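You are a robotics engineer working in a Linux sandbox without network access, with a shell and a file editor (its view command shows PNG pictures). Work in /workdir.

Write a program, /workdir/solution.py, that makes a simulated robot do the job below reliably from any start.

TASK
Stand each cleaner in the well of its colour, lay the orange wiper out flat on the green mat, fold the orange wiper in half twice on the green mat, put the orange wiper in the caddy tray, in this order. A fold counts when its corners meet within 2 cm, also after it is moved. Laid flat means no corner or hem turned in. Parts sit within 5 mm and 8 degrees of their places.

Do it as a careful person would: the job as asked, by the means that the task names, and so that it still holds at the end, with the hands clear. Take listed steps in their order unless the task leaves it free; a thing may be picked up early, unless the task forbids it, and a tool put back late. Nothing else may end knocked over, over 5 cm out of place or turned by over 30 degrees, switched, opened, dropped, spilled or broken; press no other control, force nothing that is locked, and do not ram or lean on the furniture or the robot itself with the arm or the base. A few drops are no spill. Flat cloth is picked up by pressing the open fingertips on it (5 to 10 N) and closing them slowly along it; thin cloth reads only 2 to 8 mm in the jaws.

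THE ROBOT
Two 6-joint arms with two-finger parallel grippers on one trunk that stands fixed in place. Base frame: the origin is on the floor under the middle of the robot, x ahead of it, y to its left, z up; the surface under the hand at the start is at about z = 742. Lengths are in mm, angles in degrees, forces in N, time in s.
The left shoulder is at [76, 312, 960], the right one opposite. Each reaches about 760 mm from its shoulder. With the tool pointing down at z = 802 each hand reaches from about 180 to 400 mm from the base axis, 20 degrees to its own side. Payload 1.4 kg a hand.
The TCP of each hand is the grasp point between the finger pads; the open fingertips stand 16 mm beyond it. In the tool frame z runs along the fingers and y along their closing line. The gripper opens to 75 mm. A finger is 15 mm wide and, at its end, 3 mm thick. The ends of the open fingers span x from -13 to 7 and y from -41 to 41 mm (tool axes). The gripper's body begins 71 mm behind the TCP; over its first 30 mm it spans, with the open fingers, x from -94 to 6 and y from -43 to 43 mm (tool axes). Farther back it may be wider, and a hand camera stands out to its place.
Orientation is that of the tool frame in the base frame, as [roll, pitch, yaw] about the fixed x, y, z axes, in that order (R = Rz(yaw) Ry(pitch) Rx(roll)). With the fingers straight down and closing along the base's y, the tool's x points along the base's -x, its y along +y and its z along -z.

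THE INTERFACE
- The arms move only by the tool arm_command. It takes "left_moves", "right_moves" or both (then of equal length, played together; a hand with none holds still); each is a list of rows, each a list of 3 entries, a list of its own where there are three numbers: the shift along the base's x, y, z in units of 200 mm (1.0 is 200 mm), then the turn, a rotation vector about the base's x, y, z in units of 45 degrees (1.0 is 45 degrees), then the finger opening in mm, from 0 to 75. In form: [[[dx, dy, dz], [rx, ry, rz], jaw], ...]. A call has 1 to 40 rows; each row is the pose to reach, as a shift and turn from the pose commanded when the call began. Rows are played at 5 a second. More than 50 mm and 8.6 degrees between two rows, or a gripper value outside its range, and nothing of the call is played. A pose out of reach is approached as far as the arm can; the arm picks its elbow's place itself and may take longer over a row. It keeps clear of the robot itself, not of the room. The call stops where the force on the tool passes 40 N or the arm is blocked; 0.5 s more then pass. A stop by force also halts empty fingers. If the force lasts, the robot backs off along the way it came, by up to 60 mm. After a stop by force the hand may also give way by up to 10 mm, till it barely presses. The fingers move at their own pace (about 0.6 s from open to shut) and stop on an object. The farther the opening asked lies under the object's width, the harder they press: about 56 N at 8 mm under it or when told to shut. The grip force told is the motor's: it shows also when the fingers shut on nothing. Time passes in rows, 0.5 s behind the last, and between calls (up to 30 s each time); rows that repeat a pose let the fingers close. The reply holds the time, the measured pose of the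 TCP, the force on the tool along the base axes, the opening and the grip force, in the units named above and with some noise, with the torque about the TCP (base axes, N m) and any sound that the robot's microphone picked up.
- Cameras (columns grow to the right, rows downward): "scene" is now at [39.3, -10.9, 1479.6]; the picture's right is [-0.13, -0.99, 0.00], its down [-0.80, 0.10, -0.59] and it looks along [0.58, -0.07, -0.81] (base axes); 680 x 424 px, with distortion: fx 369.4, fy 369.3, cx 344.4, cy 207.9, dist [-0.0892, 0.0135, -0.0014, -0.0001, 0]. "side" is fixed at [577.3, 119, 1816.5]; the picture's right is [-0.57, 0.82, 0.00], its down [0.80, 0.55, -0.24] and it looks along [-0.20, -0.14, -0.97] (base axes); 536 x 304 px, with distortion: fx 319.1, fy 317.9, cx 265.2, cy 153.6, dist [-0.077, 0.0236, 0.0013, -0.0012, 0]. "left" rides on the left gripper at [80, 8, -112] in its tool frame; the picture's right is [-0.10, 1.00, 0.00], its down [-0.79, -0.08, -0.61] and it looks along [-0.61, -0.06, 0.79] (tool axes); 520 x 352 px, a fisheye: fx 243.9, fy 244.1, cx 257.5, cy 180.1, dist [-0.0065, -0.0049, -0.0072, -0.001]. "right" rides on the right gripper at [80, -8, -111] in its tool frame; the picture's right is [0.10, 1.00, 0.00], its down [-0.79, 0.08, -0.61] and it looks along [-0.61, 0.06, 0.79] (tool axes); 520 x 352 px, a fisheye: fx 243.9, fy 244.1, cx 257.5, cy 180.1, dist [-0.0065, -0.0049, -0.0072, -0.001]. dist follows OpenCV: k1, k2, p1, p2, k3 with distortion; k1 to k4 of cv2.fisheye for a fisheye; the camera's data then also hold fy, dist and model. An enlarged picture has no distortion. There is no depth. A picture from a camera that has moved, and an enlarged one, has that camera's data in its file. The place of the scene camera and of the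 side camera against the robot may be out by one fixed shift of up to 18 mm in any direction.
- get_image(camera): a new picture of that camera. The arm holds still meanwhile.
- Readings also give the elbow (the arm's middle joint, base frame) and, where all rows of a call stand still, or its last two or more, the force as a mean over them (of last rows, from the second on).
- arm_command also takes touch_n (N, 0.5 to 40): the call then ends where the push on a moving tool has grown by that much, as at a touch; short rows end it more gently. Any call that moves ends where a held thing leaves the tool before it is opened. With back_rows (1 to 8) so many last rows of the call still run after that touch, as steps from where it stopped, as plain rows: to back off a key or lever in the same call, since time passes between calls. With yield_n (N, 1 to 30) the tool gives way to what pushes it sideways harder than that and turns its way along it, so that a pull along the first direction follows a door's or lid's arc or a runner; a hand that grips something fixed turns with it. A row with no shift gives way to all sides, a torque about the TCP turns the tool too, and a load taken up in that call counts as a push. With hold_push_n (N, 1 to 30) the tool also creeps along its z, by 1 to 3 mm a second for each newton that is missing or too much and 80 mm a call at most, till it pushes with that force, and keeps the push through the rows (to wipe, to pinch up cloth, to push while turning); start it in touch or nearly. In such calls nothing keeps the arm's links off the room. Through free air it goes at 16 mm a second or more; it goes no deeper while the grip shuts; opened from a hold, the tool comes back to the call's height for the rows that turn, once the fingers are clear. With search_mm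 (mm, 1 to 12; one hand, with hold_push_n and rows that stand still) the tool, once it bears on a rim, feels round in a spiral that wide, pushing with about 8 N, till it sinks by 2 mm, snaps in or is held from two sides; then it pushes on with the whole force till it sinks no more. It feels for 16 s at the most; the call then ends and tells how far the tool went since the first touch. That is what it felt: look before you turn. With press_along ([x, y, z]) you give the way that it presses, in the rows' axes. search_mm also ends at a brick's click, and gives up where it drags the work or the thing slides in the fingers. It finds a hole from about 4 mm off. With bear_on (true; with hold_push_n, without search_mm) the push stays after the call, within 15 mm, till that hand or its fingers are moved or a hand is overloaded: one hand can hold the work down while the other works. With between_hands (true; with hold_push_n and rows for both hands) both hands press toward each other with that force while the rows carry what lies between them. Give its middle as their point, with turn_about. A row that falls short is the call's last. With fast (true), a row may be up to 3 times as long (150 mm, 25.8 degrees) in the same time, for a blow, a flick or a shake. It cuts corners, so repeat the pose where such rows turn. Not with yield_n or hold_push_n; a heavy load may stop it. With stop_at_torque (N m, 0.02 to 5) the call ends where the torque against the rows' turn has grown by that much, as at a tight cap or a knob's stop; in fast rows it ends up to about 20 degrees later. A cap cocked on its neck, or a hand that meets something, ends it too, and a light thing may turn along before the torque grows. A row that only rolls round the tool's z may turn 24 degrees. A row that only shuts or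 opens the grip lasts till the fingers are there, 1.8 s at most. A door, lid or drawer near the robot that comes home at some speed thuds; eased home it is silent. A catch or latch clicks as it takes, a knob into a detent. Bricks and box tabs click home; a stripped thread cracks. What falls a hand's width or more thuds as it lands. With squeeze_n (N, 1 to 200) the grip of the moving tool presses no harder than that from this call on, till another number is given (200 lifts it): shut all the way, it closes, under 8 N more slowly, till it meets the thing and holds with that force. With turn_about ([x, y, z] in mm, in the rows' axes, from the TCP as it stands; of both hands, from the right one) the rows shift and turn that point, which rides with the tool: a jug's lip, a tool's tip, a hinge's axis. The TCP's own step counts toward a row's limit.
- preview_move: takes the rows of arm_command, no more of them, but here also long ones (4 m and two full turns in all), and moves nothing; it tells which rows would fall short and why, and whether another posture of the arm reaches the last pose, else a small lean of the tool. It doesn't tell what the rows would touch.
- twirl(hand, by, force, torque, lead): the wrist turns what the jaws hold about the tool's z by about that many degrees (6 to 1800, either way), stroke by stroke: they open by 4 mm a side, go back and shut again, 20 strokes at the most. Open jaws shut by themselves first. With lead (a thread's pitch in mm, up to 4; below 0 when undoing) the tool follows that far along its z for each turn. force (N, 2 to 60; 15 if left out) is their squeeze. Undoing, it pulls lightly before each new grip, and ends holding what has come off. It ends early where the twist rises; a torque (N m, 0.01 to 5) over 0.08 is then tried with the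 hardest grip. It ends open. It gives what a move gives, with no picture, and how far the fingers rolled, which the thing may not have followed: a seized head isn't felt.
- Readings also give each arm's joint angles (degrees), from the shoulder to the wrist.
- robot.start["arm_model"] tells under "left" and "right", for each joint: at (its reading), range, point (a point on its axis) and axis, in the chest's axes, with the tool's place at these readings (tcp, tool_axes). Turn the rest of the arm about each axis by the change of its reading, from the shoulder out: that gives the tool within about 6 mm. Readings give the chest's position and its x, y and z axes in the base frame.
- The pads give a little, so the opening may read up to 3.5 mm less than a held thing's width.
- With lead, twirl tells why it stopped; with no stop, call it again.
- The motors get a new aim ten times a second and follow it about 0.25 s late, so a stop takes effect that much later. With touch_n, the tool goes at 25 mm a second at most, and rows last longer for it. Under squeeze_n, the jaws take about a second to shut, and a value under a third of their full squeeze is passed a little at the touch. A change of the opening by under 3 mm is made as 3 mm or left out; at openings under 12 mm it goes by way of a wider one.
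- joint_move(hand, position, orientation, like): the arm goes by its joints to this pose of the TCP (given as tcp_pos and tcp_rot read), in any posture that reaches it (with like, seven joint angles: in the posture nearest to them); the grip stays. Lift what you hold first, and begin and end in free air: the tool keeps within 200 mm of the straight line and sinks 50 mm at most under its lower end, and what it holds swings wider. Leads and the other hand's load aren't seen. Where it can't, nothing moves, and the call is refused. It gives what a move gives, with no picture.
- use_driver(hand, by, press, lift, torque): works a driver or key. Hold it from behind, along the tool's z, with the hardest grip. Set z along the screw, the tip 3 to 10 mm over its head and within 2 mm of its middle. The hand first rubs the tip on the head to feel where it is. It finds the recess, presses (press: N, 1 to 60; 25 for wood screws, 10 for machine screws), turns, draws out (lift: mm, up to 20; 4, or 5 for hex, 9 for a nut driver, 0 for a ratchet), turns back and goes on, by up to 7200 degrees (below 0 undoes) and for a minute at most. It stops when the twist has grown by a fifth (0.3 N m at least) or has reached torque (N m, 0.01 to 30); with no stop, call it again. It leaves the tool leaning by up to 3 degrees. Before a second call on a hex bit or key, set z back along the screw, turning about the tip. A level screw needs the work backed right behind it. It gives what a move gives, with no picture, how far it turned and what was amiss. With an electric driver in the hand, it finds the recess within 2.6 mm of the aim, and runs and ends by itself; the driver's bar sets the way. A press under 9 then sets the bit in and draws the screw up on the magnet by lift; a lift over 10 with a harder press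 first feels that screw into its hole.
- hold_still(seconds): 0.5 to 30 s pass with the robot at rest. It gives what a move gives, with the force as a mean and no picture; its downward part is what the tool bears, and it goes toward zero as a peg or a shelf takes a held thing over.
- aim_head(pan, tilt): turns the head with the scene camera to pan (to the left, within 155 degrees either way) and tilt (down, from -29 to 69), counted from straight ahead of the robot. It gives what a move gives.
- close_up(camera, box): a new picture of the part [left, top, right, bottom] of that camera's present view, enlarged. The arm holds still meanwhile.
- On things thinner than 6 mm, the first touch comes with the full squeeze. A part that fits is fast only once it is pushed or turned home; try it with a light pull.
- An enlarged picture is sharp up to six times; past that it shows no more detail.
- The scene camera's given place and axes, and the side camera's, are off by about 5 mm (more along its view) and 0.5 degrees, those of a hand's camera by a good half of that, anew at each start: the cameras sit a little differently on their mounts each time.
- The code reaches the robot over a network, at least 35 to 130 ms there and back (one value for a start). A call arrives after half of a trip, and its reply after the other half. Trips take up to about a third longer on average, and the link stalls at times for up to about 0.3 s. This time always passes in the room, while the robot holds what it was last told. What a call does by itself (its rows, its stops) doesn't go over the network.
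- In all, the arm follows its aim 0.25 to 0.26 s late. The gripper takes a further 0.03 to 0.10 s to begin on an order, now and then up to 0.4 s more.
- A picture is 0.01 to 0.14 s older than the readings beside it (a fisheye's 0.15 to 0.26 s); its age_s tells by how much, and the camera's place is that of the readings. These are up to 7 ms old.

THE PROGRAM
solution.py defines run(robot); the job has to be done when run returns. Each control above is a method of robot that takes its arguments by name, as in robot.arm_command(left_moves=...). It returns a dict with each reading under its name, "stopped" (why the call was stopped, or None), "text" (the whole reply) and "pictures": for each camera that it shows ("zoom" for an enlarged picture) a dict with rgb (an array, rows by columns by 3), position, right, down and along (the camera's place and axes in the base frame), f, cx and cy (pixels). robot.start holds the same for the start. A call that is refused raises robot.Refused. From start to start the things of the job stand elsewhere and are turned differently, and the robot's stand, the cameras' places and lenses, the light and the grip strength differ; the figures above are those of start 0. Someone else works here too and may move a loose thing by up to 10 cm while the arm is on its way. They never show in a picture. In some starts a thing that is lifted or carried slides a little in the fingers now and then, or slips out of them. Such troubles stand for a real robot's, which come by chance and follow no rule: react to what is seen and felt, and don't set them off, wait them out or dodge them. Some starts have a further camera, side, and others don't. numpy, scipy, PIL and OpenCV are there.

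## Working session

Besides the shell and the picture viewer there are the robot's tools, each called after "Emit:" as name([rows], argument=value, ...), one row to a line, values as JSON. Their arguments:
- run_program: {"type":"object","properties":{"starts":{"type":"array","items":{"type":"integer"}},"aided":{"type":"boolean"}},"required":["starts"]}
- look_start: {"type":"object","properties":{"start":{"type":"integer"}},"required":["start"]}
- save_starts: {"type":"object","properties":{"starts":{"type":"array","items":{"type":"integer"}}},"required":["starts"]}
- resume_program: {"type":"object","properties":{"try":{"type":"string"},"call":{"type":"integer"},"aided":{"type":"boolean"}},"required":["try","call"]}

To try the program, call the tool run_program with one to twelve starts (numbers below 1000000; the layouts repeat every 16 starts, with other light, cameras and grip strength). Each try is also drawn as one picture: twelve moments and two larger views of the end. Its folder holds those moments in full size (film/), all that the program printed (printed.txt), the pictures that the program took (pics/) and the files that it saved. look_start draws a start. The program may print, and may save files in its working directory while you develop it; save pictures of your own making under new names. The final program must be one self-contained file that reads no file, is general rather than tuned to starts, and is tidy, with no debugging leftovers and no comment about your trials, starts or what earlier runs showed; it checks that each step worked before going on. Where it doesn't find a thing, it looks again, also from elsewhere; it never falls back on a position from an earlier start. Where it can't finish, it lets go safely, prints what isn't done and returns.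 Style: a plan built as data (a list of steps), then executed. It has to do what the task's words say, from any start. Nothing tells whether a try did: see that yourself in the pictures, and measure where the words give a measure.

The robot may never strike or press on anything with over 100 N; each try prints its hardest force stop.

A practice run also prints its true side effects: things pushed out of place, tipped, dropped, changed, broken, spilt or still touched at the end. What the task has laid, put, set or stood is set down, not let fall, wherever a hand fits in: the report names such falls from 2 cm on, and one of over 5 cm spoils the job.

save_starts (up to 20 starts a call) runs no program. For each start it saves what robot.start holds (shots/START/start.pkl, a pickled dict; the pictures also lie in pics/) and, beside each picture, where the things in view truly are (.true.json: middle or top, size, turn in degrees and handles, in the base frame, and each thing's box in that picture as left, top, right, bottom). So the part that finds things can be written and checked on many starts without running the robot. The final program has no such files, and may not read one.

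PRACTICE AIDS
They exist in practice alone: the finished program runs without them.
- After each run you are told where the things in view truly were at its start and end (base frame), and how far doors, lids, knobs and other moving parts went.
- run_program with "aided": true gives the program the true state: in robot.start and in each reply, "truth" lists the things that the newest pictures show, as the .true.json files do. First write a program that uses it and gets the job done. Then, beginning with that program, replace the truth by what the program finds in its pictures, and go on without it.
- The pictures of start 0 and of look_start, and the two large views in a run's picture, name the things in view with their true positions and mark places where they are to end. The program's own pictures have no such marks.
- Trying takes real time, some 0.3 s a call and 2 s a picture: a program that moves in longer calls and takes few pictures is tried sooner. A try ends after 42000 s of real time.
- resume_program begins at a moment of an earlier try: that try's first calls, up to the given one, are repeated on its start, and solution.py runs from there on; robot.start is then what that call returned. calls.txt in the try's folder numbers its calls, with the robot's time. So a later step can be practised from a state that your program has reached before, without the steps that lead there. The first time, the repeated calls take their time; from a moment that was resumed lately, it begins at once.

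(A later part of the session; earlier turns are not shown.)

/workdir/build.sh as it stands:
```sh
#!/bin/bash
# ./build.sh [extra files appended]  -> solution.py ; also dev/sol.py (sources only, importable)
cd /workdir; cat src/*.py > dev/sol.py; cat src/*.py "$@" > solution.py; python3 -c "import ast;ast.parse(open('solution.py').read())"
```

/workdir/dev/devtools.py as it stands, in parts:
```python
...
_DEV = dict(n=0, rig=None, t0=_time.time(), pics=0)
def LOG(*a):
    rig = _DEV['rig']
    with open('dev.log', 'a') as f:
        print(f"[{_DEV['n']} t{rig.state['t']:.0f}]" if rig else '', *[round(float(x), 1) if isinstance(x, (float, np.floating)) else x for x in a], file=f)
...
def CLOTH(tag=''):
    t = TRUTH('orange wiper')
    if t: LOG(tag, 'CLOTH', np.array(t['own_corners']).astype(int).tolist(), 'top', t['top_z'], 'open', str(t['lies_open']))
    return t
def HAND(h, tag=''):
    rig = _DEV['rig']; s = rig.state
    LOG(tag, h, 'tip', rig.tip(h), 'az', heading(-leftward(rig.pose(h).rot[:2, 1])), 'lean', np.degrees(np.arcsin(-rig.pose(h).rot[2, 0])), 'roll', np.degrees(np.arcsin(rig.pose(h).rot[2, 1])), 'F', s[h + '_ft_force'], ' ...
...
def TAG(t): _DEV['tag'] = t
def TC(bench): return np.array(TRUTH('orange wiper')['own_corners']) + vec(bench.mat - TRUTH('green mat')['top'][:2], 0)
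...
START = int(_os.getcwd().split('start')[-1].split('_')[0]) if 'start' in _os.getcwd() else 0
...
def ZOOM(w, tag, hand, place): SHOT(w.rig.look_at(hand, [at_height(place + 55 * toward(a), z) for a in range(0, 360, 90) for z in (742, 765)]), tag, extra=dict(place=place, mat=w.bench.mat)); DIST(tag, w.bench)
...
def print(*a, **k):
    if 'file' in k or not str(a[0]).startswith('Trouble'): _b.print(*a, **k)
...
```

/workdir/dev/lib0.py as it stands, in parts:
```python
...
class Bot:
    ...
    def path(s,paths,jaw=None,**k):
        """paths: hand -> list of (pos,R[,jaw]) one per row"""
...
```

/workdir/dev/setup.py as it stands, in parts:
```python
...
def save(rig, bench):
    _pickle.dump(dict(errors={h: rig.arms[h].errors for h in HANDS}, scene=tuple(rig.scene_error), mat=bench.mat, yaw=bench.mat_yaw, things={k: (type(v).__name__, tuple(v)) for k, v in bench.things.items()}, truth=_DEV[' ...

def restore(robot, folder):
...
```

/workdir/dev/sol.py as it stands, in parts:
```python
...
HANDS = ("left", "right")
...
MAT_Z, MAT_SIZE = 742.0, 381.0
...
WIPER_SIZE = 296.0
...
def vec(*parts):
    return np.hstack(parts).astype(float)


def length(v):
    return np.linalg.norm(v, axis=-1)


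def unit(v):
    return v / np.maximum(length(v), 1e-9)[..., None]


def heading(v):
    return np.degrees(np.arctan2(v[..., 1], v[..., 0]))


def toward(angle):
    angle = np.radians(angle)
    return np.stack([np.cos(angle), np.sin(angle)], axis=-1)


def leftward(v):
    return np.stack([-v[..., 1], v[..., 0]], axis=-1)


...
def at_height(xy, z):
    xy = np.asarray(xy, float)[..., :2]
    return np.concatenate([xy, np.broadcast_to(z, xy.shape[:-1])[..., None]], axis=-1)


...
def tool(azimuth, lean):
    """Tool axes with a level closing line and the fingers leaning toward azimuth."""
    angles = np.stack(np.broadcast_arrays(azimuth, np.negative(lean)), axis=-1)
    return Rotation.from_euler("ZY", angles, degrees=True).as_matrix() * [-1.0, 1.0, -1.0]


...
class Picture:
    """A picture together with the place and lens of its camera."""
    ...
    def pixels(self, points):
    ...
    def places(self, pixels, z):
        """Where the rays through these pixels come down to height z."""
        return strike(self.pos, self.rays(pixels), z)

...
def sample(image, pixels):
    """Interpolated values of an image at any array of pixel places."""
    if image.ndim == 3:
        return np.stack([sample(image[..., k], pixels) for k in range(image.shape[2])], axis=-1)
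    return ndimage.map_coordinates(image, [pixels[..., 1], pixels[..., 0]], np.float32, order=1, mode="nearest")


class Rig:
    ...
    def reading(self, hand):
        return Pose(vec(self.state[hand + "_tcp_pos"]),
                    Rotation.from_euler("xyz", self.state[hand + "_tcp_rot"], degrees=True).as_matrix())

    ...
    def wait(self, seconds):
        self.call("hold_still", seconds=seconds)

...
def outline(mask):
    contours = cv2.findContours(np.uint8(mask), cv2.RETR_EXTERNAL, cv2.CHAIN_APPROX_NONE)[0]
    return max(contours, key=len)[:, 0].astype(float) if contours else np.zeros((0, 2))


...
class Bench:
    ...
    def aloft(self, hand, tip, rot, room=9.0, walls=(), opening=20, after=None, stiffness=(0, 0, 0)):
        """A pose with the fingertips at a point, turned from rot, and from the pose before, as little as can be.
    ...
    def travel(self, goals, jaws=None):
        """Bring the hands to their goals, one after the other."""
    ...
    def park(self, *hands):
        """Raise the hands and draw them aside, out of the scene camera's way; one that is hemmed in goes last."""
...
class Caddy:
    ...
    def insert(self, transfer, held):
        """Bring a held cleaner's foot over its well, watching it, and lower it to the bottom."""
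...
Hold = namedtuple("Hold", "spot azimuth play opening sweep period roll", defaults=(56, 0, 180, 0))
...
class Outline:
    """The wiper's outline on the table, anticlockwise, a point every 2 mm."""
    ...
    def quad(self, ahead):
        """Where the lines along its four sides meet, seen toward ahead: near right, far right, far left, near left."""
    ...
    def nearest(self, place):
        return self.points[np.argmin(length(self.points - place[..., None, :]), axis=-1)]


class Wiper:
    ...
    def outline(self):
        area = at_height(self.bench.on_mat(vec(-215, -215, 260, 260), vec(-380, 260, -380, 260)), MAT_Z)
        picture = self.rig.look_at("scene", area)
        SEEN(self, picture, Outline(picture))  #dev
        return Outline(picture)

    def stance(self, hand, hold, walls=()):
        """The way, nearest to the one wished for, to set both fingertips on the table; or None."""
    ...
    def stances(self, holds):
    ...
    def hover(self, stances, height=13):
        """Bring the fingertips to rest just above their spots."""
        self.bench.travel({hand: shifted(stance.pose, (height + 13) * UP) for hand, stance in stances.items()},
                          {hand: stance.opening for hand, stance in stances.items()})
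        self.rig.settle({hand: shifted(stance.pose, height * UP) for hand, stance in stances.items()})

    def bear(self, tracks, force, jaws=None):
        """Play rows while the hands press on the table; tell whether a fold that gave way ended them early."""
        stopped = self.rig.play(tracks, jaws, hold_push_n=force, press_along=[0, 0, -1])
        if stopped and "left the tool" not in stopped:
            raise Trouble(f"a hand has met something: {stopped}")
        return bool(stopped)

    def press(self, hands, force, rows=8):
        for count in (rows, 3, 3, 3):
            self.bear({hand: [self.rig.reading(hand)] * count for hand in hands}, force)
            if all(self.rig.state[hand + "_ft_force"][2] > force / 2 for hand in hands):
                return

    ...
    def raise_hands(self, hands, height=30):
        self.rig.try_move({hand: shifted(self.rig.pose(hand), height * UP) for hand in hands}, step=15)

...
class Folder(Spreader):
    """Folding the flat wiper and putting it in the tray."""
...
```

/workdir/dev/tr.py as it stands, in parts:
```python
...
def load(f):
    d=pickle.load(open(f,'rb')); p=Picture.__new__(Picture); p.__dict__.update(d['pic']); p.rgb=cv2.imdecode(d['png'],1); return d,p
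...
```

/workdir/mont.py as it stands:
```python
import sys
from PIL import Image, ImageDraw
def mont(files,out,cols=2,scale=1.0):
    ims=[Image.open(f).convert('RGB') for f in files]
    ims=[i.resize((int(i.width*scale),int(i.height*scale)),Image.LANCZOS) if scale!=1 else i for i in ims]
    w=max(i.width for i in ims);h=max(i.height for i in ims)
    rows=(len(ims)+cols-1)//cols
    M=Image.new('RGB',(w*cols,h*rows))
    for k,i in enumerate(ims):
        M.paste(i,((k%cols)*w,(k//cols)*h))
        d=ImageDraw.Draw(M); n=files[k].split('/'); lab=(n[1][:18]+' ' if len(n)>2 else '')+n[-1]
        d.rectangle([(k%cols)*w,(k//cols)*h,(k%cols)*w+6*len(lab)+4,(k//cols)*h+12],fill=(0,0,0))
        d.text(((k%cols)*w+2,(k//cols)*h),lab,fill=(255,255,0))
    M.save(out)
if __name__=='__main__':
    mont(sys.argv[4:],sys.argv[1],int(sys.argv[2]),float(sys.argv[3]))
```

```bash
cd /workdir && cat > dev/expQ.py <<'EOF'

def REL(w, tag):
    w.outline(); c = TC(w.bench); o = _DEV.setdefault('ord', np.argsort(c[:, 2], kind='stable'))
    LOG('>', tag, round(max(length(a - b) for a in c for b in c)), (c[o] - c[o[0]])[1:].round().astype(int).tolist())

def run2(robot):
    rig, bench, _ = restore(robot, f'/workdir/runs/107_start{START}'); w = Folder(bench)
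    REL(w, 'begin')
    corner = w.outline().quad(0)[3]
    for hand, az, lean, back in (('left', -100, 25, 60), ('left', -45, 10, 0), ('right', 72, 25, 50)):
        try:
            bench.travel({hand: bench.aloft(hand, at_height(corner - back * toward(az), MAT_Z + 35), tool(az, lean), opening=75)}, {hand: 75}); rig.wait(0.5)
            ZOOM(w, 'corner', hand, corner + [10, -10]); HAND(hand)
        except Trouble as e: LOG('TROUBLE', e)
        if az > -50: bench.park(hand)
    for secs in (0, 25):
        shape = w.outline(); corner = shape.nearest(shape.quad(0)[3])
        st = w.stances({'left': Hold(corner + [12, -12], 45, 15, 10)})
        w.hover(st, 32); w.press(['left'], 5, 14)
        if secs:
            for _ in range(3): w.bear({'left': [rig.reading('left')] * 40}, 5)
        REL(w, 'pressing'); HAND('left')
        w.raise_hands(['left'], 50); bench.park('left'); REL(w, f'pressed {secs}')
    rig.wait(25); REL(w, 'later')
EOF
./build.sh dev/devtools.py dev/setup.py dev/expQ.py
```

```text
(no output)
```

Emit:
resume_program(try="107_start219", call=475, aided=true)

```text
start 219: the program ran to its end; ended at 1066 s after 40 calls; force stops 0; side effects: none; picture: runs/110_start219/film.png
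truly, at the start (base frame, mm): contact cleaner can middle [611.0, 264.0, 802.0], turned -97.0 degrees; alcohol bottle middle [505.0, 226.0, 790.0], turned -3.0 degrees; swab tube middle [613.0, 140.0, 785.0], turned 56.0 degrees; grease pen middle [596.0, 348.0, 795.0], turned -112.0 degrees; orange wiper middle [417.0, -51.0, 760.0], its own corners [[508.0, -3.0, 756.0], [471.0, -86.0, 743.0], [354.0, -55.0, 743.0], [382.0, 34.0, 744.0]], 23% lying open; green mat top [360.0, -45.0, 742.0], turned 90.0 degrees; caddy tray top [294.0, 280.0, 744.0], turned 90.0 degrees; black lead middle [294.0, 481.0, 743.0]; blue lead middle [294.0, 583.0, 743.0]; brown lead middle [294.0, 685.0, 743.0]; black plug middle [422.0, 505.0, 746.0], turned -90.0 degrees; blue plug middle [422.0, 559.0, 746.0], turned -90.0 degrees; black plug middle [422.0, 457.0, 746.0], turned -90.0 degrees; blue plug middle [422.0, 607.0, 746.0], turned -90.0 degrees; brown plug middle [422.0, 661.0, 746.0], turned -90.0 degrees; cleaning caddy middle [325.0, 280.0, 759.0], turned -90.0 degrees
truly, at the end (base frame, mm): contact cleaner can middle [423.0, 349.0, 807.0], turned -88.0 degrees; alcohol bottle middle [423.0, 295.0, 795.0], turned -12.0 degrees; swab tube middle [424.0, 247.0, 790.0], turned -25.0 degrees; grease pen middle [423.0, 207.0, 800.0], turned -123.0 degrees; orange wiper middle [317.0, 17.0, 747.0], its own corners [[254.0, 80.0, 743.0], [258.0, 83.0, 746.0], [246.0, 66.0, 743.0], [243.0, 86.0, 760.0]], 27% lying open; green mat top [360.0, -45.0, 742.0], turned 90.0 degrees; caddy tray top [294.0, 280.0, 744.0], turned 90.0 degrees; blue work t-shirt middle [374.0, -566.0, 786.0], its own corners (two of the hem, then the upper outer ends) [[472.0, -609.0, 742.0],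 [440.0, -590.0, 741.0], [471.0, -526.0, 770.0], [470.0, -541.0, 744.0]], the middle of its top edge [315.0, -545.0, 819.0], 12% lying open; black lead middle [294.0, 481.0, 743.0]; blue lead middle [294.0, 583.0, 743.0]; black plug middle [422.0, 505.0, 746.0], turned -90.0 degrees; black plug middle [422.0, 457.0, 746.0], turned -90.0 degrees; blue plug middle [422.0, 559.0, 746.0], turned -90.0 degrees; blue plug middle [422.0, 607.0, 746.0], turned -90.0 degrees; brown lead middle [294.0, 685.0, 743.0]; brown plug middle [422.0, 661.0, 746.0], turned -90.0 degrees
```

```bash
cd /workdir && grep -E "^\S+ \S+ (>|TROUBLE|CRASH| left| right)" runs/110_start219/dev.log | cut -c1-200; python mont.py v/m.png 3 0.8 runs/110_start219/my/*corner.jpg
```

```text
[1 t962] > begin 28 [[-9, -12, 0], [5, 3, 4], [-10, 5, 22]]
[6 t968]  left tip [262.8 142.  779.7] az -99.6 lean 27.9 roll -9.4 F [-0.3, 1.3, 1.4] w 74.7 0.0
[9 t973]  left tip [245.8  78.1 778.4] az -45.0 lean 1.9 roll -6.0 F [-0.6, 0.9, 1.9] w 74.7 0.0
[13 t981]  right tip [230.9  33.8 781. ] az 79.9 lean 14.0 roll 25.9 F [-0.3, -0.5, 0.6] w 75.0 0.0
[20 t994] > pressing 22 [[-9, -14, 2], [4, 3, 2], [-11, 5, 12]]
[20 t994]  left tip [262.7  67.1 748.5] az 50.4 lean -10.6 roll 0.1 F [0.2, 2.0, 7.8] w 9.6 0.0
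[23 t999] > pressed 0 26 [[-8, -13, 0], [4, 3, 3], [-11, 6, 17]]
[32 t1034] > pressing 22 [[-9, -14, 2], [4, 3, 2], [-11, 6, 11]]
[32 t1034]  left tip [259.8  67.6 748.7] az 55.2 lean -10.6 roll 0.2 F [0.9, 1.9, 7.9] w 9.6 0.0
[35 t1040] > pressed 25 26 [[-8, -14, 0], [4, 3, 3], [-11, 6, 17]]
[37 t1065] > later 26 [[-8, -14, 0], [4, 3, 3], [-11, 6, 17]]
```

View /workdir/v/m.png

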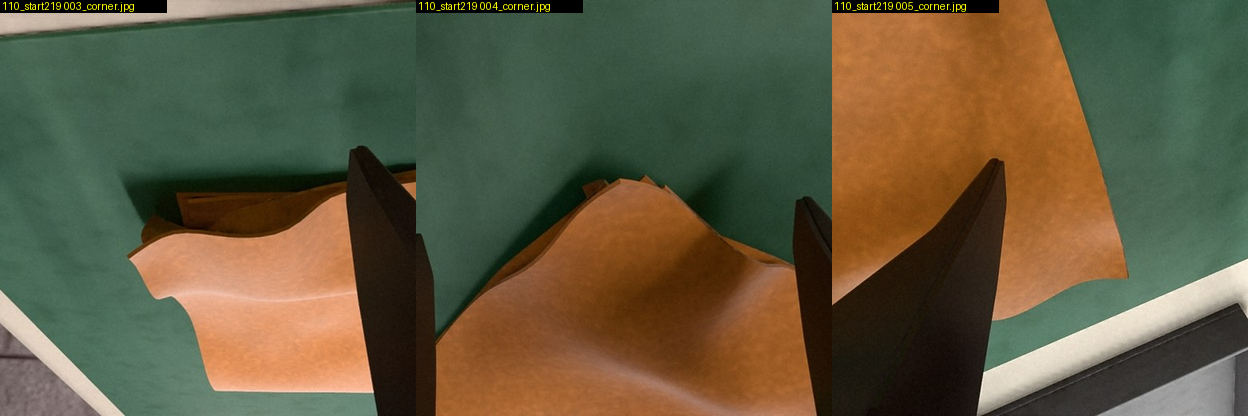

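```bash
cd /workdir && cat > dev/expQ.py <<'EOF'

def REL(w, tag):
    w.outline(); c = TC(w.bench); o = _DEV.setdefault('ord', np.argsort(c[:, 2], kind='stable'))
    LOG('>', tag, round(max(length(a - b) for a in c for b in c)), (c[o] - c[o[0]])[1:].round().astype(int).tolist(), c[o[-1]].round())

def run2(robot):
    rig, bench, _ = restore(robot, f'/workdir/runs/107_start{START}'); w = Folder(bench)
    REL(w, 'begin')
    def side():
        corner = w.outline().quad(0)[3]; hand, az, lean, back = 'left', -100, 25, 60
        bench.travel({hand: bench.aloft(hand, at_height(corner - back * toward(az) + [15, 0], MAT_Z + 35), tool(az, lean), opening=75)}, {hand: 75}); rig.wait(0.5)
        ZOOM(w, 'corner', hand, corner + [10, -10]); bench.park(hand)
    side()
    for inset, az in ((8, -45), (1, 45), (-3, 45)):
        corner = TC(bench)[_DEV['ord'][-1], :2]
        st = w.stances({'left': Hold(corner + [inset, -inset], az, 15, 10)})
        w.hover(st, 32); w.press(['left'], 5, 14)
        REL(w, 'pressing'); HAND('left')
        w.raise_hands(['left'], 50); bench.park('left'); REL(w, f'pressed {inset}')
    side()
EOF
./build.sh dev/devtools.py dev/setup.py dev/expQ.py
```

```text
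(no output)
```

Emit:
resume_program(try="107_start219", call=475, aided=true)

```text
start 219: the program ran to its end; ended at 1025 s after 41 calls; force stops 0; side effects: none; picture: runs/111_start219/film.png
truly, at the start (base frame, mm): contact cleaner can middle [611.0, 264.0, 802.0], turned -97.0 degrees; alcohol bottle middle [505.0, 226.0, 790.0], turned -3.0 degrees; swab tube middle [613.0, 140.0, 785.0], turned 56.0 degrees; grease pen middle [596.0, 348.0, 795.0], turned -112.0 degrees; orange wiper middle [417.0, -51.0, 760.0], its own corners [[508.0, -3.0, 756.0], [471.0, -86.0, 743.0], [354.0, -55.0, 743.0], [382.0, 34.0, 744.0]], 23% lying open; green mat top [360.0, -45.0, 742.0], turned 90.0 degrees; caddy tray top [294.0, 280.0, 744.0], turned 90.0 degrees; black lead middle [294.0, 481.0, 743.0]; blue lead middle [294.0, 583.0, 743.0]; brown lead middle [294.0, 685.0, 743.0]; black plug middle [422.0, 505.0, 746.0], turned -90.0 degrees; blue plug middle [422.0, 559.0, 746.0], turned -90.0 degrees; black plug middle [422.0, 457.0, 746.0], turned -90.0 degrees; blue plug middle [422.0, 607.0, 746.0], turned -90.0 degrees; brown plug middle [422.0, 661.0, 746.0], turned -90.0 degrees; cleaning caddy middle [325.0, 280.0, 759.0], turned -90.0 degrees
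truly, at the end (base frame, mm): contact cleaner can middle [423.0, 349.0, 807.0], turned -88.0 degrees; alcohol bottle middle [423.0, 295.0, 795.0], turned -12.0 degrees; swab tube middle [424.0, 247.0, 790.0], turned -25.0 degrees; grease pen middle [423.0, 207.0, 800.0], turned -123.0 degrees; orange wiper middle [317.0, 17.0, 747.0], its own corners [[254.0, 80.0, 743.0], [258.0, 83.0, 745.0], [246.0, 65.0, 743.0], [243.0, 88.0, 753.0]], 27% lying open; green mat top [360.0, -45.0, 742.0], turned 90.0 degrees; caddy tray top [294.0, 280.0, 744.0], turned 90.0 degrees; blue work t-shirt middle [374.0, -566.0, 786.0], its own corners (two of the hem, then the upper outer ends) [[472.0, -609.0, 742.0], [440.0, -590.0, 741.0], [471.0, -526.0, 770.0], [470.0, -541.0, 744.0]], the middle of its top edge [315.0, -545.0, 819.0], 12% lying open; black lead middle [294.0, 481.0, 743.0]; blue lead middle [294.0, 583.0, 743.0]; black plug middle [422.0, 505.0, 746.0], turned -90.0 degrees; black plug middle [422.0, 457.0, 746.0], turned -90.0 degrees; blue plug middle [422.0, 559.0, 746.0], turned -90.0 degrees; blue plug middle [422.0, 607.0, 746.0], turned -90.0 degrees; brown lead middle [294.0, 685.0, 743.0]; brown plug middle [422.0, 661.0, 746.0], turned -90.0 degrees
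```

Emit:
resume_program(try="107_start215", call=732, aided=true)

```text
start 215: the program ran to its end; ended at 1614 s after 42 calls; force stops 0; side effects: none; picture: runs/112_start215/film.png
truly, at the start (base frame, mm): contact cleaner can middle [645.0, 67.0, 802.0], turned -102.0 degrees; alcohol bottle middle [666.0, 193.0, 790.0], turned 33.0 degrees; swab tube middle [633.0, 260.0, 785.0], turned -95.0 degrees; grease pen middle [547.0, 226.0, 795.0], turned -104.0 degrees; orange wiper middle [417.0, -176.0, 760.0], its own corners [[520.0, -158.0, 743.0], [464.0, -223.0, 743.0], [378.0, -210.0, 743.0], [403.0, -65.0, 752.0]], 25% lying open; green mat top [410.0, -145.0, 742.0], turned 90.0 degrees; caddy tray top [344.0, 180.0, 744.0], turned 90.0 degrees; blue lead middle [344.0, 483.0, 743.0]; black lead middle [344.0, 381.0, 743.0]; brown lead middle [344.0, 585.0, 743.0]; blue plug middle [472.0, 459.0, 746.0], turned -90.0 degrees; blue plug middle [472.0, 507.0, 746.0], turned -90.0 degrees; black plug middle [472.0, 405.0, 746.0], turned -90.0 degrees; brown plug middle [472.0, 561.0, 746.0], turned -90.0 degrees; black plug middle [472.0, 357.0, 746.0], turned -90.0 degrees; brown plug middle [472.0, 609.0, 746.0], turned -90.0 degrees
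truly, at the end (base frame, mm): contact cleaner can middle [474.0, 247.0, 807.0], turned -141.0 degrees; alcohol bottle middle [474.0, 193.0, 795.0], turned -37.0 degrees; swab tube middle [473.0, 146.0, 790.0], turned -155.0 degrees; grease pen middle [474.0, 107.0, 800.0], turned -114.0 degrees; orange wiper middle [339.0, -88.0, 746.0], its own corners [[267.0, -16.0, 752.0], [278.0, -17.0, 743.0], [275.0, -19.0, 743.0], [270.0, -22.0, 759.0]], 27% lying open; green mat top [410.0, -145.0, 742.0], turned 90.0 degrees; caddy tray top [344.0, 180.0, 744.0], turned 90.0 degrees; blue lead middle [344.0, 483.0, 743.0]; brown lead middle [344.0, 585.0, 743.0]; black lead middle [344.0, 381.0, 743.0]; blue plug middle [472.0, 507.0, 746.0], turned -90.0 degrees; blue plug middle [472.0, 459.0, 746.0], turned -90.0 degrees; blue work t-shirt middle [424.0, -666.0, 786.0], its own corners (two of the hem, then the upper outer ends) [[522.0, -709.0, 742.0], [490.0, -690.0, 741.0], [520.0, -626.0, 770.0], [520.0, -641.0, 744.0]], the middle of its top edge [365.0, -645.0, 819.0], 12% lying open; brown plug middle [472.0, 561.0, 746.0], turned -90.0 degrees; black plug middle [472.0, 405.0, 746.0], turned -90.0 degrees; brown plug middle [472.0, 609.0, 746.0], turned -90.0 degrees
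```

```bash
cd /workdir && grep -hE "^\S+ \S+ (>|TROUBLE|CRASH| left| right)" runs/11[12]_start*/dev.log | cut -c1-200; python mont.py v/m.png 4 0.6 runs/11[12]_start*/my/*corner.jpg
```

```text
[1 t962] > begin 28 [[-9, -12, 0], [5, 3, 4], [-10, 5, 22]] [245.  82. 765.]
[12 t981] > pressing 23 [[-9, -15, 1], [4, 4, 1], [-9, 6, 11]] [246.  83. 753.]
[12 t981]  left tip [252.8  75.5 749.2] az -44.6 lean -15.6 roll 0.1 F [0.6, -1.8, 6.8] w 10.2 0.0
[15 t986] > pressed 8 26 [[-9, -15, 1], [4, 3, 3], [-10, 6, 17]] [245.  83. 760.]
[21 t996] > pressing 22 [[-9, -15, 2], [4, 3, 1], [-12, 7, 3]] [243.  84. 745.]
[21 t996]  left tip [246.   80.1 746.9] az 45.5 lean -15.4 roll -0.5 F [-0.2, 4.1, 10.3] w 9.9 0.1
[24 t1001] > pressed 1 25 [[-8, -15, 0], [4, 3, 2], [-11, 7, 11]] [244.  84. 754.]
[28 t1009] > pressing 23 [[-8, -16, 0], [4, 3, 0], [-12, 7, -1]] [243.  84. 742.]
[28 t1009]  left tip [240.1  87.3 744.7] az 45.8 lean -15.8 roll 0.2 F [1.5, 2.9, 10.6] w 9.9 0.0
[31 t1014] > pressed -3 25 [[-8, -15, 0], [4, 3, 2], [-11, 8, 10]] [244.  85. 753.]
[1 t1547] > begin 29 [[5, -6, 1], [-5, 0, 21], [-1, -6, 28]] [271. -22. 771.]
[15 t1570] > pressing 13 [[3, 2, 1], [-8, 1, 5], [-6, -4, 9]] [266. -20. 752.]
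[15 t1570]  left tip [280.3 -31.4 751.4] az -45.1 lean -4.7 roll -0.1 F [2.2, -3.5, 7.8] w 9.6 0.0
[18 t1575] > pressed 8 19 [[3, 2, 0], [-8, 3, 10], [-5, -3, 17]] [267. -20. 760.]
[22 t1584] > pressing 12 [[3, 3, 1], [-8, 2, 2], [-5, -3, 8]] [267. -20. 750.]
[22 t1584]  left tip [267.  -21.8 751.2] az 44.9 lean -10.8 roll 0.3 F [-0.2, 2.0, 7.7] w 9.6 0.1
[25 t1590] > pressed 1 19 [[3, 2, 0], [-8, 3, 9], [-5, -3, 17]] [267. -20. 760.]
[29 t1598] > pressing 11 [[3, 3, 1], [-8, 2, 0], [-7, -2, 2]] [265. -19. 744.]
[29 t1598]  left tip [261.9 -17.4 751.2] az 50.3 lean -10.7 roll 0.3 F [1.2, 0.8, 6.8] w 9.6 0.1
[32 t1603] > pressed -3 19 [[3, 2, 0], [-8, 3, 9], [-5, -3, 16]] [267. -20. 759.]
```

View /workdir/v/m.png

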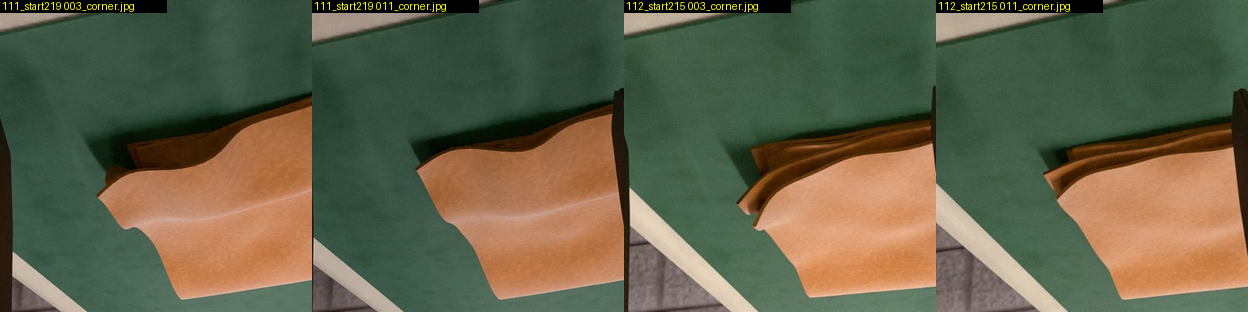

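```bash
cd /workdir && ls runs/107_start217/my/*.jpg | sed 's/.*\/[0-9]*_//' | sort | uniq -c | tr '\n' ' '; ls runs/107_start217/my/*spread*.jpg | head -3
```

```text
      4 before.jpg      21 clow.jpg      21 cnear.jpg       1 drag.jpg      24 foot.jpg       1 half.jpg       1 half_zoom0.jpg       1 half_zoom3.jpg       1 laid.jpg      24 lay.jpg       9 look.jpg       2 over.jpg       1 quarter.jpg       1 quarter_zoom3.jpg       4 rings.jpg       5 stroke.jpg       6 stroked.jpg       9 survey.jpg       1 swung.jpg       1 taken.jpg       1 tow.jpg       1 tray.jpg ls: cannot access 'runs/107_start217/my/*spread*.jpg': No such file or directory
```

```bash
cd /workdir && cat dev/crop.py | head -30; python dev/crop.py 6 200 -370 620 50 0.52 $(ls runs/107_start217/my/*_{lay,look,stroke,stroked,half}.pkl | sort | sed -n '4,33p;40,41p')
```

```text
import sys, pickle, numpy as np, cv2
from PIL import Image
# crop.py cols x0 y0 x1 y1 scale files.pkl
cols = int(sys.argv[1]); x0, y0, x1, y1 = map(int, sys.argv[2:6]); s = float(sys.argv[6]); ims = []
for f in sys.argv[7:]:
    d = pickle.load(open(f, 'rb')); im = cv2.imdecode(d['png'], 1)[y0:y1, x0:x1]
    im = cv2.resize(im, None, fx=s, fy=s, interpolation=cv2.INTER_CUBIC)
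    im = np.uint8(255 * (im / 255.) ** 0.75)
    cv2.putText(im, f.split('/')[-1][:-4], (2, 12), 0, 0.45, (255, 255, 0)); ims.append(im)
while len(ims) % cols: ims.append(ims[0] * 0)
Image.fromarray(np.vstack([np.hstack(ims[k:k + cols]) for k in range(0, len(ims), cols)])).save('/workdir/v/m.png')Traceback (most recent call last):
  File "/workdir/dev/crop.py", line 7, in <module>
    im = cv2.resize(im, None, fx=s, fy=s, interpolation=cv2.INTER_CUBIC)
cv2.error: OpenCV(4.12.0) /io/opencv/modules/imgproc/src/resize.cpp:4208: error: (-215:Assertion failed) !ssize.empty() in function 'resize'
```

View /workdir/v/m.png

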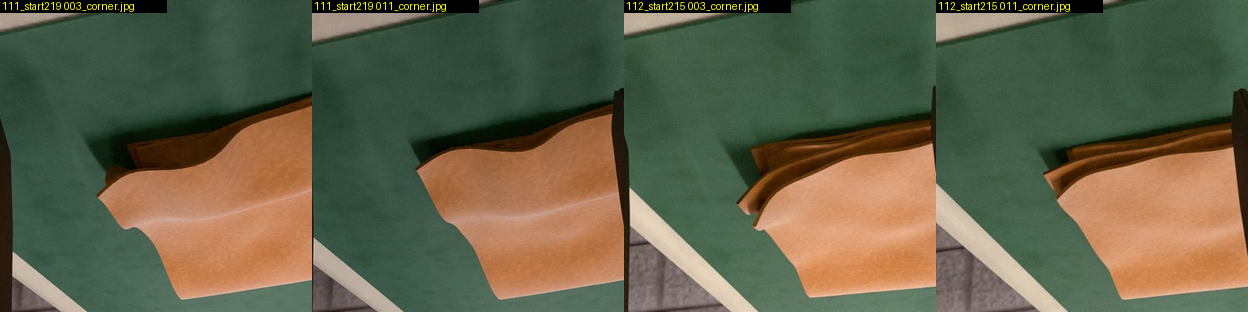

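```bash
cd /workdir && cat > dev/top.py <<'EOF'
import sys, pickle
sys.path.insert(0, '/workdir/dev')
from sol import *
from PIL import Image
# top.py cols pixels_per_mm files.pkl : rectified views round the wiper, far side up, true corners marked
cols, s, ims = int(sys.argv[1]), float(sys.argv[2]), []
for f in sys.argv[3:]:
    d = pickle.load(open(f, 'rb')); p = Picture.__new__(Picture); p.__dict__.update(d['pic']); p.rgb = cv2.imdecode(d['png'], 1)
    b = np.array(d['extra']['border']); mid = (b.min(0) + b.max(0)) / 2; n = int(360 * s); g = (n / 2 - np.arange(n)) / s
    Y, X = np.meshgrid(g + mid[1], g + mid[0])
    im = sample(cv2.GaussianBlur(p.rgb, (0, 0), 0.6), p.pixels(at_height(np.stack([X, Y], -1), 745)))
    im = np.ascontiguousarray(np.uint8(np.clip(im / np.percentile(im[..., 0], 97) * 235, 0, 255)))
    T = d['truth']
    if 'orange wiper' in T:
        for k, c in enumerate(np.array(T['orange wiper']['own_corners']) + vec(np.array(d['extra']['mat']) - T['green mat']['top'][:2], 0)):
            q = p.places(p.pixels(c), 745); u = (int(n / 2 - (q[1] - mid[1]) * s), int(n / 2 - (q[0] - mid[0]) * s))
            cv2.circle(im, u, 2, (0, 0, 255), -1); cv2.putText(im, f'{k}:{c[2]-742:.0f}', (min(u[0] + 2, n - 28), u[1] - 2), 0, 0.33, (255, 255, 255))
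    cv2.putText(im, f.split('/')[-1][:-4], (n // 2 - 25, n // 2), 0, 0.36, (0, 0, 0)); ims.append(im)
while len(ims) % cols: ims.append(ims[0] * 0)
Image.fromarray(np.vstack([np.hstack(ims[k:k + cols]) for k in range(0, len(ims), cols)])).save('/workdir/v/m.png')
EOF
python dev/top.py 7 0.55 $(ls runs/107_start217/my/*_{lay,look,stroke,half}.pkl | sort | sed -n '2,60p' | grep -v look)
```

```text
(no output)
```

View /workdir/v/m.png

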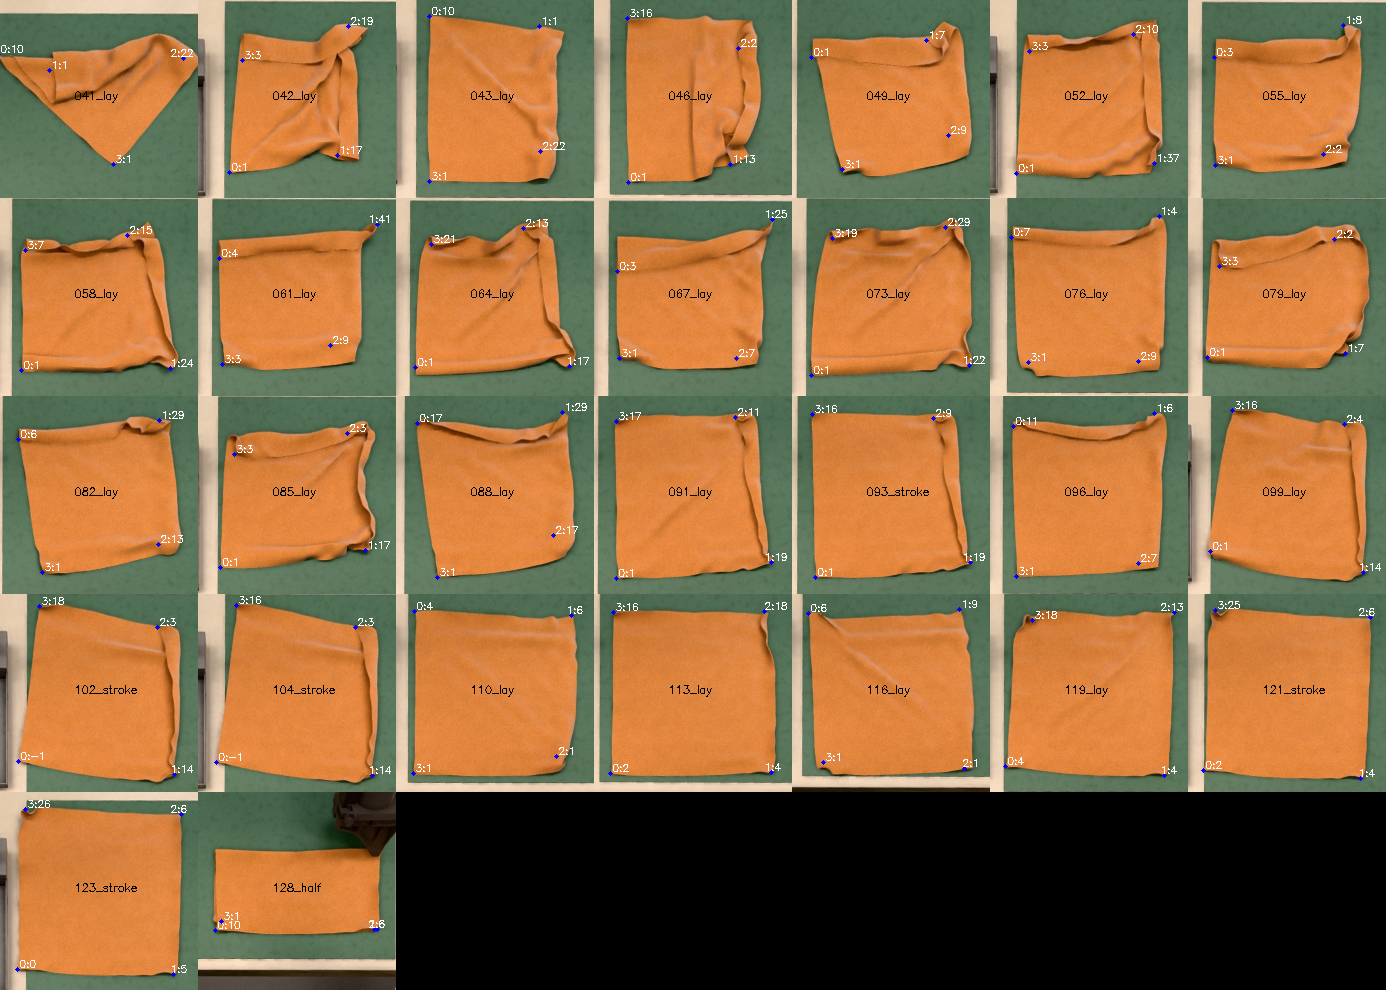

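```bash
cd /workdir && cat > dev/pl.py <<'EOF'
import sys, pickle
sys.path.insert(0, '/workdir/dev')
from sol import *
for f in sys.argv[1:]:
    d = pickle.load(open(f, 'rb')); p = Picture.__new__(Picture); p.__dict__.update(d['pic']); p.rgb = cv2.imdecode(d['png'], 1)
    s = Outline(p); c = s.quad(0); out = []
    for k, name in enumerate('RFLN'):
        a, b = c[k], c[(k + 1) % 4]; row = []
        for t in (0.12, 0.37, 0.63, 0.88):
            i = np.argmin(length(s.points - a - t * (b - a))); inward = leftward(unit(b - a)); rel = s.points - s[i]
            w = 296 - (rel @ inward)[abs(rel @ leftward(inward)) < 4].max()
            row.append(f"{w:.0f}/{np.take(s.plain, i + np.arange(-12, 13), mode='wrap').mean()*9.9:.0f}")
        out.append(name + ' ' + ' '.join(row))
    print(f.split('/')[-1][:-4], d['n'], f'{s.share:.2f}', ' | '.join(out))
EOF
python dev/pl.py runs/107_start217/my/{046,052,055,058,061,076,091,096,099,110,113,116}_lay.pkl; python dev/top.py 7 0.55 $(ls runs/107_start215/my/*_{lay,stroke,half}.pkl | sort | tail -21)
```

```text
046_lay 292 0.74 R 80/3 59/2 54/8 63/3 | F 39/4 10/6 2/10 0/0 | L 64/7 54/10 65/10 109/9 | N 95/8 -3/10 8/3 26/2
052_lay 344 0.74 R 42/0 39/5 44/9 56/4 | F 123/0 33/0 50/0 32/0 | L 47/8 40/10 39/10 51/2 | N 45/0 48/0 37/0 21/4
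055_lay 372 0.68 R 50/2 39/0 33/7 48/3 | F 82/2 63/4 60/0 64/1 | L 33/4 36/10 45/10 62/3 | N 63/0 60/7 60/0 69/5
058_lay 399 0.71 R 20/0 32/0 36/6 44/2 | F 39/1 65/0 62/0 56/0 | L 36/5 38/10 30/10 13/6 | N 57/0 67/0 58/0 43/0
061_lay 422 0.69 R 52/8 40/8 42/4 37/1 | F 58/8 54/0 55/0 64/7 | L 39/2 41/10 40/10 57/3 | N 68/0 56/10 55/9 56/9
076_lay 529 0.80 R 38/5 27/9 25/6 18/7 | F 35/0 36/6 33/0 33/0 | L 18/4 25/10 28/10 41/6 | N 28/7 32/10 36/10 41/0
091_lay 668 0.87 R 23/0 29/0 35/7 37/3 | F 12/0 11/7 1/7 3/0 | L 38/5 35/10 28/10 14/9 | N 9/8 1/10 10/6 11/6
096_lay 706 0.83 R 37/9 28/9 26/9 19/7 | F 26/0 30/2 24/0 16/0 | L 16/5 28/10 29/10 39/9 | N 16/7 21/10 31/10 32/7
099_lay 731 0.86 R 61/0 16/0 30/0 38/6 | F 11/1 13/7 10/9 20/0 | L 44/7 32/9 18/10 8/6 | N 18/0 10/3 6/10 23/8
110_lay 790 0.95 R 21/6 5/4 3/7 8/4 | F 15/7 7/7 0/1 -3/3 | L 7/6 2/10 5/10 23/9 | N -2/8 1/10 6/10 12/0
113_lay 816 0.98 R -1/7 0/10 1/7 17/0 | F 6/6 -1/8 -3/5 -2/0 | L 18/5 1/10 -0/10 -1/10 | N -2/10 -3/10 -0/9 9/9
116_lay 841 0.93 R 12/10 6/4 8/9 14/6 | F 13/8 10/9 8/6 16/0 | L 13/7 8/10 5/10 12/9 | N 14/8 9/10 10/10 13/10
```

View /workdir/v/m.png

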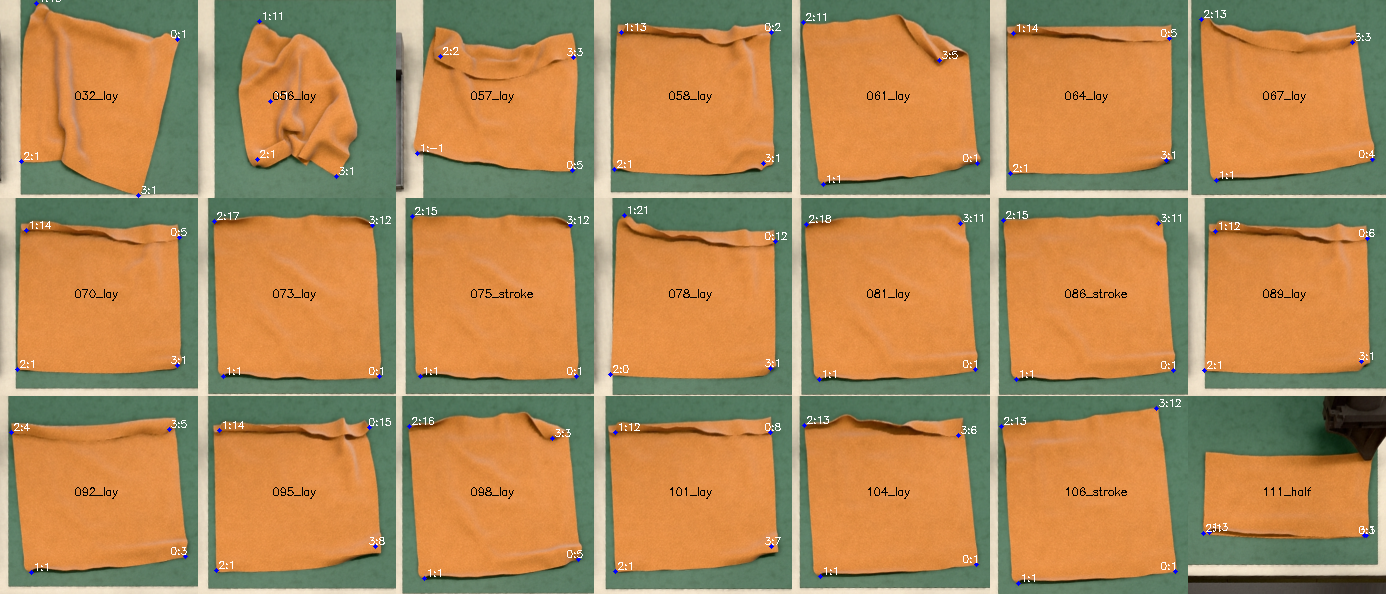

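```bash
cd /workdir && python dev/pl.py runs/107_start215/my/{057,058,061,067,070,092,098}_lay.pkl; cat > dev/expS.py <<'EOF'

class X(Folder):
    def hem_strokes(self, shape, side):
        corners, found = shape.quad(0), []
        start, end = corners[side], corners[side + 1]
        inward = leftward(unit(end - start))
        for share in (0.37, 0.63, 0.9, 0.1):
            edge = shape.nearest(start + share * (end - start))
            offsets = shape.points - edge
            flap = min(WIPER_SIZE - (offsets @ inward)[abs(offsets @ leftward(inward)) < 30].max(), 42)
            hold = Hold(edge + (31 - flap) * inward, heading(inward) - 90, 12, 74, sweep=1, roll=-1.5)
            hands = HANDS if edge[1] > shape.middle[1] else HANDS[::-1]
            LOG('flap', side, share, flap)
            if flap > 12:
                found += [(hand, stance, vec(max(2 * flap - 40, 0) * inward, 0)) for hand in hands if (stance := self.stance(hand, hold))][:1]
        return found

def run2(robot):
    rig, bench, _ = restore(robot, f'/workdir/runs/107_start{START}'); w = X(bench)
    for side in (1, 0) * 2:
        TAG('begin'); shape = w.outline()
        for stroke in w.hem_strokes(shape, side):
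            w.stroke(*stroke); TAG(f'side{side}'); w.outline()
EOF
./build.sh dev/devtools.py dev/setup.py dev/expS.py; grep -n "#dev" src/70_spread.py | cut -c1-170
```

```text
057_lay 338 0.71 R 9/10 12/10 17/8 27/8 | F 50/10 73/0 84/0 88/0 | L 21/3 15/10 11/10 3/9 | N 69/6 85/3 72/10 46/10
058_lay 361 0.85 R 4/8 6/10 9/10 17/7 | F 33/3 34/3 32/0 30/0 | L 18/4 11/10 6/10 5/10 | N 28/10 32/10 36/10 38/6
061_lay 385 0.91 R 5/5 4/10 2/9 13/1 | F 51/3 12/0 5/9 7/7 | L 79/7 1/10 4/10 6/10 | N 12/4 5/6 10/8 65/0
067_lay 434 0.86 R -3/5 3/10 6/9 10/7 | F 53/0 37/2 32/4 87/0 | L 15/7 9/10 4/10 -3/10 | N 19/4 35/8 44/9 48/5
070_lay 457 0.88 R 0/7 2/10 5/10 10/9 | F 32/9 36/1 30/0 25/0 | L 10/4 5/10 2/10 -2/10 | N 25/10 30/10 36/10 34/3
092_lay 593 0.87 R -2/5 1/10 1/8 0/6 | F 39/0 37/7 37/4 36/0 | L 2/6 0/10 1/10 -1/10 | N 35/6 37/7 38/7 40/3
098_lay 639 0.92 R -0/3 5/10 6/9 11/2 | F 30/0 4/5 4/5 21/0 | L 11/5 6/10 5/10 -1/10 | N 20/5 3/5 4/5 38/3
92:        if best[1]: LOG('PAIR', best[0]); MARK([tip_of(s.pose)[:2] for s in best[1].values()])  #dev
102:            LOG('stretch', length(rig.tip("right") - before), 'gap', gap)  #dev
135:        JAWS(self, 'hang')  #dev
139:        CURTAIN(self, 'near')  #dev
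141:        CURTAIN(self, 'low')  #dev
165:        LOG('REGRIP', rig.width('right'))  #dev
195:        HAND(hand, f'stroke {tip_of(stance.pose) + .86 * stance.shift}')  #dev
200:        PEEK(self, 'stroked', hand)  #dev
208:        LOG('sides', length(hems), 'cuts', length(shape.nearest(corners) - corners), 'flaw', flaw)  #dev
215:        LIMIT(self)  #dev
219:            TAG('stroke')  #dev
227:        LOG('top only', self.top_only)  #dev
231:        TAG('lay' if stances else 'drag')  #dev
```

Emit:
resume_program(try="107_start217", call=399, aided=true)

```text
start 217: the program ran to its end; ended at 1000 s after 129 calls; force stops 0; side effects: none; picture: runs/113_start217/film.png
truly, at the start (base frame, mm): contact cleaner can middle [624.0, 85.0, 802.0], turned 12.0 degrees; alcohol bottle middle [555.0, 56.0, 790.0], turned 8.0 degrees; swab tube middle [574.0, 169.0, 785.0], turned -34.0 degrees; grease pen middle [667.0, 160.0, 795.0], turned -120.0 degrees; orange wiper middle [423.0, -177.0, 762.0], its own corners [[484.0, -103.0, 751.0], [480.0, -197.0, 743.0], [365.0, -209.0, 743.0], [421.0, -99.0, 752.0]], 22% lying open; green mat top [410.0, -195.0, 742.0], turned 90.0 degrees; caddy tray top [344.0, 130.0, 744.0], turned 90.0 degrees; blue lead middle [344.0, 433.0, 743.0]; brown lead middle [344.0, 535.0, 743.0]; black lead middle [344.0, 331.0, 743.0]; blue plug middle [472.0, 457.0, 746.0], turned -90.0 degrees; blue plug middle [472.0, 409.0, 746.0], turned -90.0 degrees; brown plug middle [472.0, 511.0, 746.0], turned -90.0 degrees; black plug middle [472.0, 355.0, 746.0], turned -90.0 degrees; brown plug middle [472.0, 559.0, 746.0], turned -90.0 degrees; black plug middle [472.0, 307.0, 746.0], turned -90.0 degrees
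truly, at the end (base frame, mm): contact cleaner can middle [473.0, 198.0, 807.0], turned -8.0 degrees; alcohol bottle middle [474.0, 143.0, 795.0], turned -101.0 degrees; swab tube middle [474.0, 97.0, 790.0], turned -97.0 degrees; grease pen middle [474.0, 57.0, 800.0], turned -116.0 degrees; orange wiper middle [531.0, -167.0, 746.0], its own corners [[425.0, 8.0, 741.0], [373.0, -272.0, 752.0], [654.0, -339.0, 746.0], [606.0, -52.0, 755.0]], 83% lying open; green mat top [410.0, -195.0, 742.0], turned 90.0 degrees; caddy tray top [345.0, 129.0, 744.0], turned 90.0 degrees; brown lead middle [344.0, 535.0, 743.0]; blue lead middle [344.0, 433.0, 743.0]; brown plug middle [472.0, 511.0, 746.0], turned -90.0 degrees; blue plug middle [472.0, 457.0, 746.0], turned -90.0 degrees; black lead middle [344.0, 331.0, 743.0]; brown plug middle [472.0, 559.0, 746.0], turned -90.0 degrees; blue plug middle [472.0, 409.0, 746.0], turned -90.0 degrees; black plug middle [472.0, 355.0, 746.0], turned -90.0 degrees; blue work t-shirt middle [424.0, -716.0, 786.0], its own corners (two of the hem, then the upper outer ends) [[522.0, -759.0, 742.0], [490.0, -740.0, 741.0], [520.0, -676.0, 770.0], [520.0, -691.0, 744.0]], the middle of its top edge [365.0, -695.0, 819.0], 12% lying open
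```

```bash
cd /workdir && grep -hE "flap|TROUBLE|CRASH" runs/113_start*/dev.log | cut -d' ' -f3- | cut -c1-100 | tr '\n' ';'; python dev/top.py 7 0.55 $(ls runs/113_start217/my/*_{begin,side?}.pkl | sort)
```

```text
flap 1 0.4 42;flap 1 0.6 42;flap 1 0.9 42;flap 1 0.1 33.7;flap 0 0.4 31.4;flap 0 0.6 35.9;flap 0 0.9 42;flap 0 0.1 27.6;flap 1 0.4 42;flap 1 0.6 42;flap 1 0.9 42;flap 1 0.1 42;flap 0 0.4 4.3;flap 0 0.6 10.6;flap 0 0.9 42;flap 0 0.1 -1.5;
```

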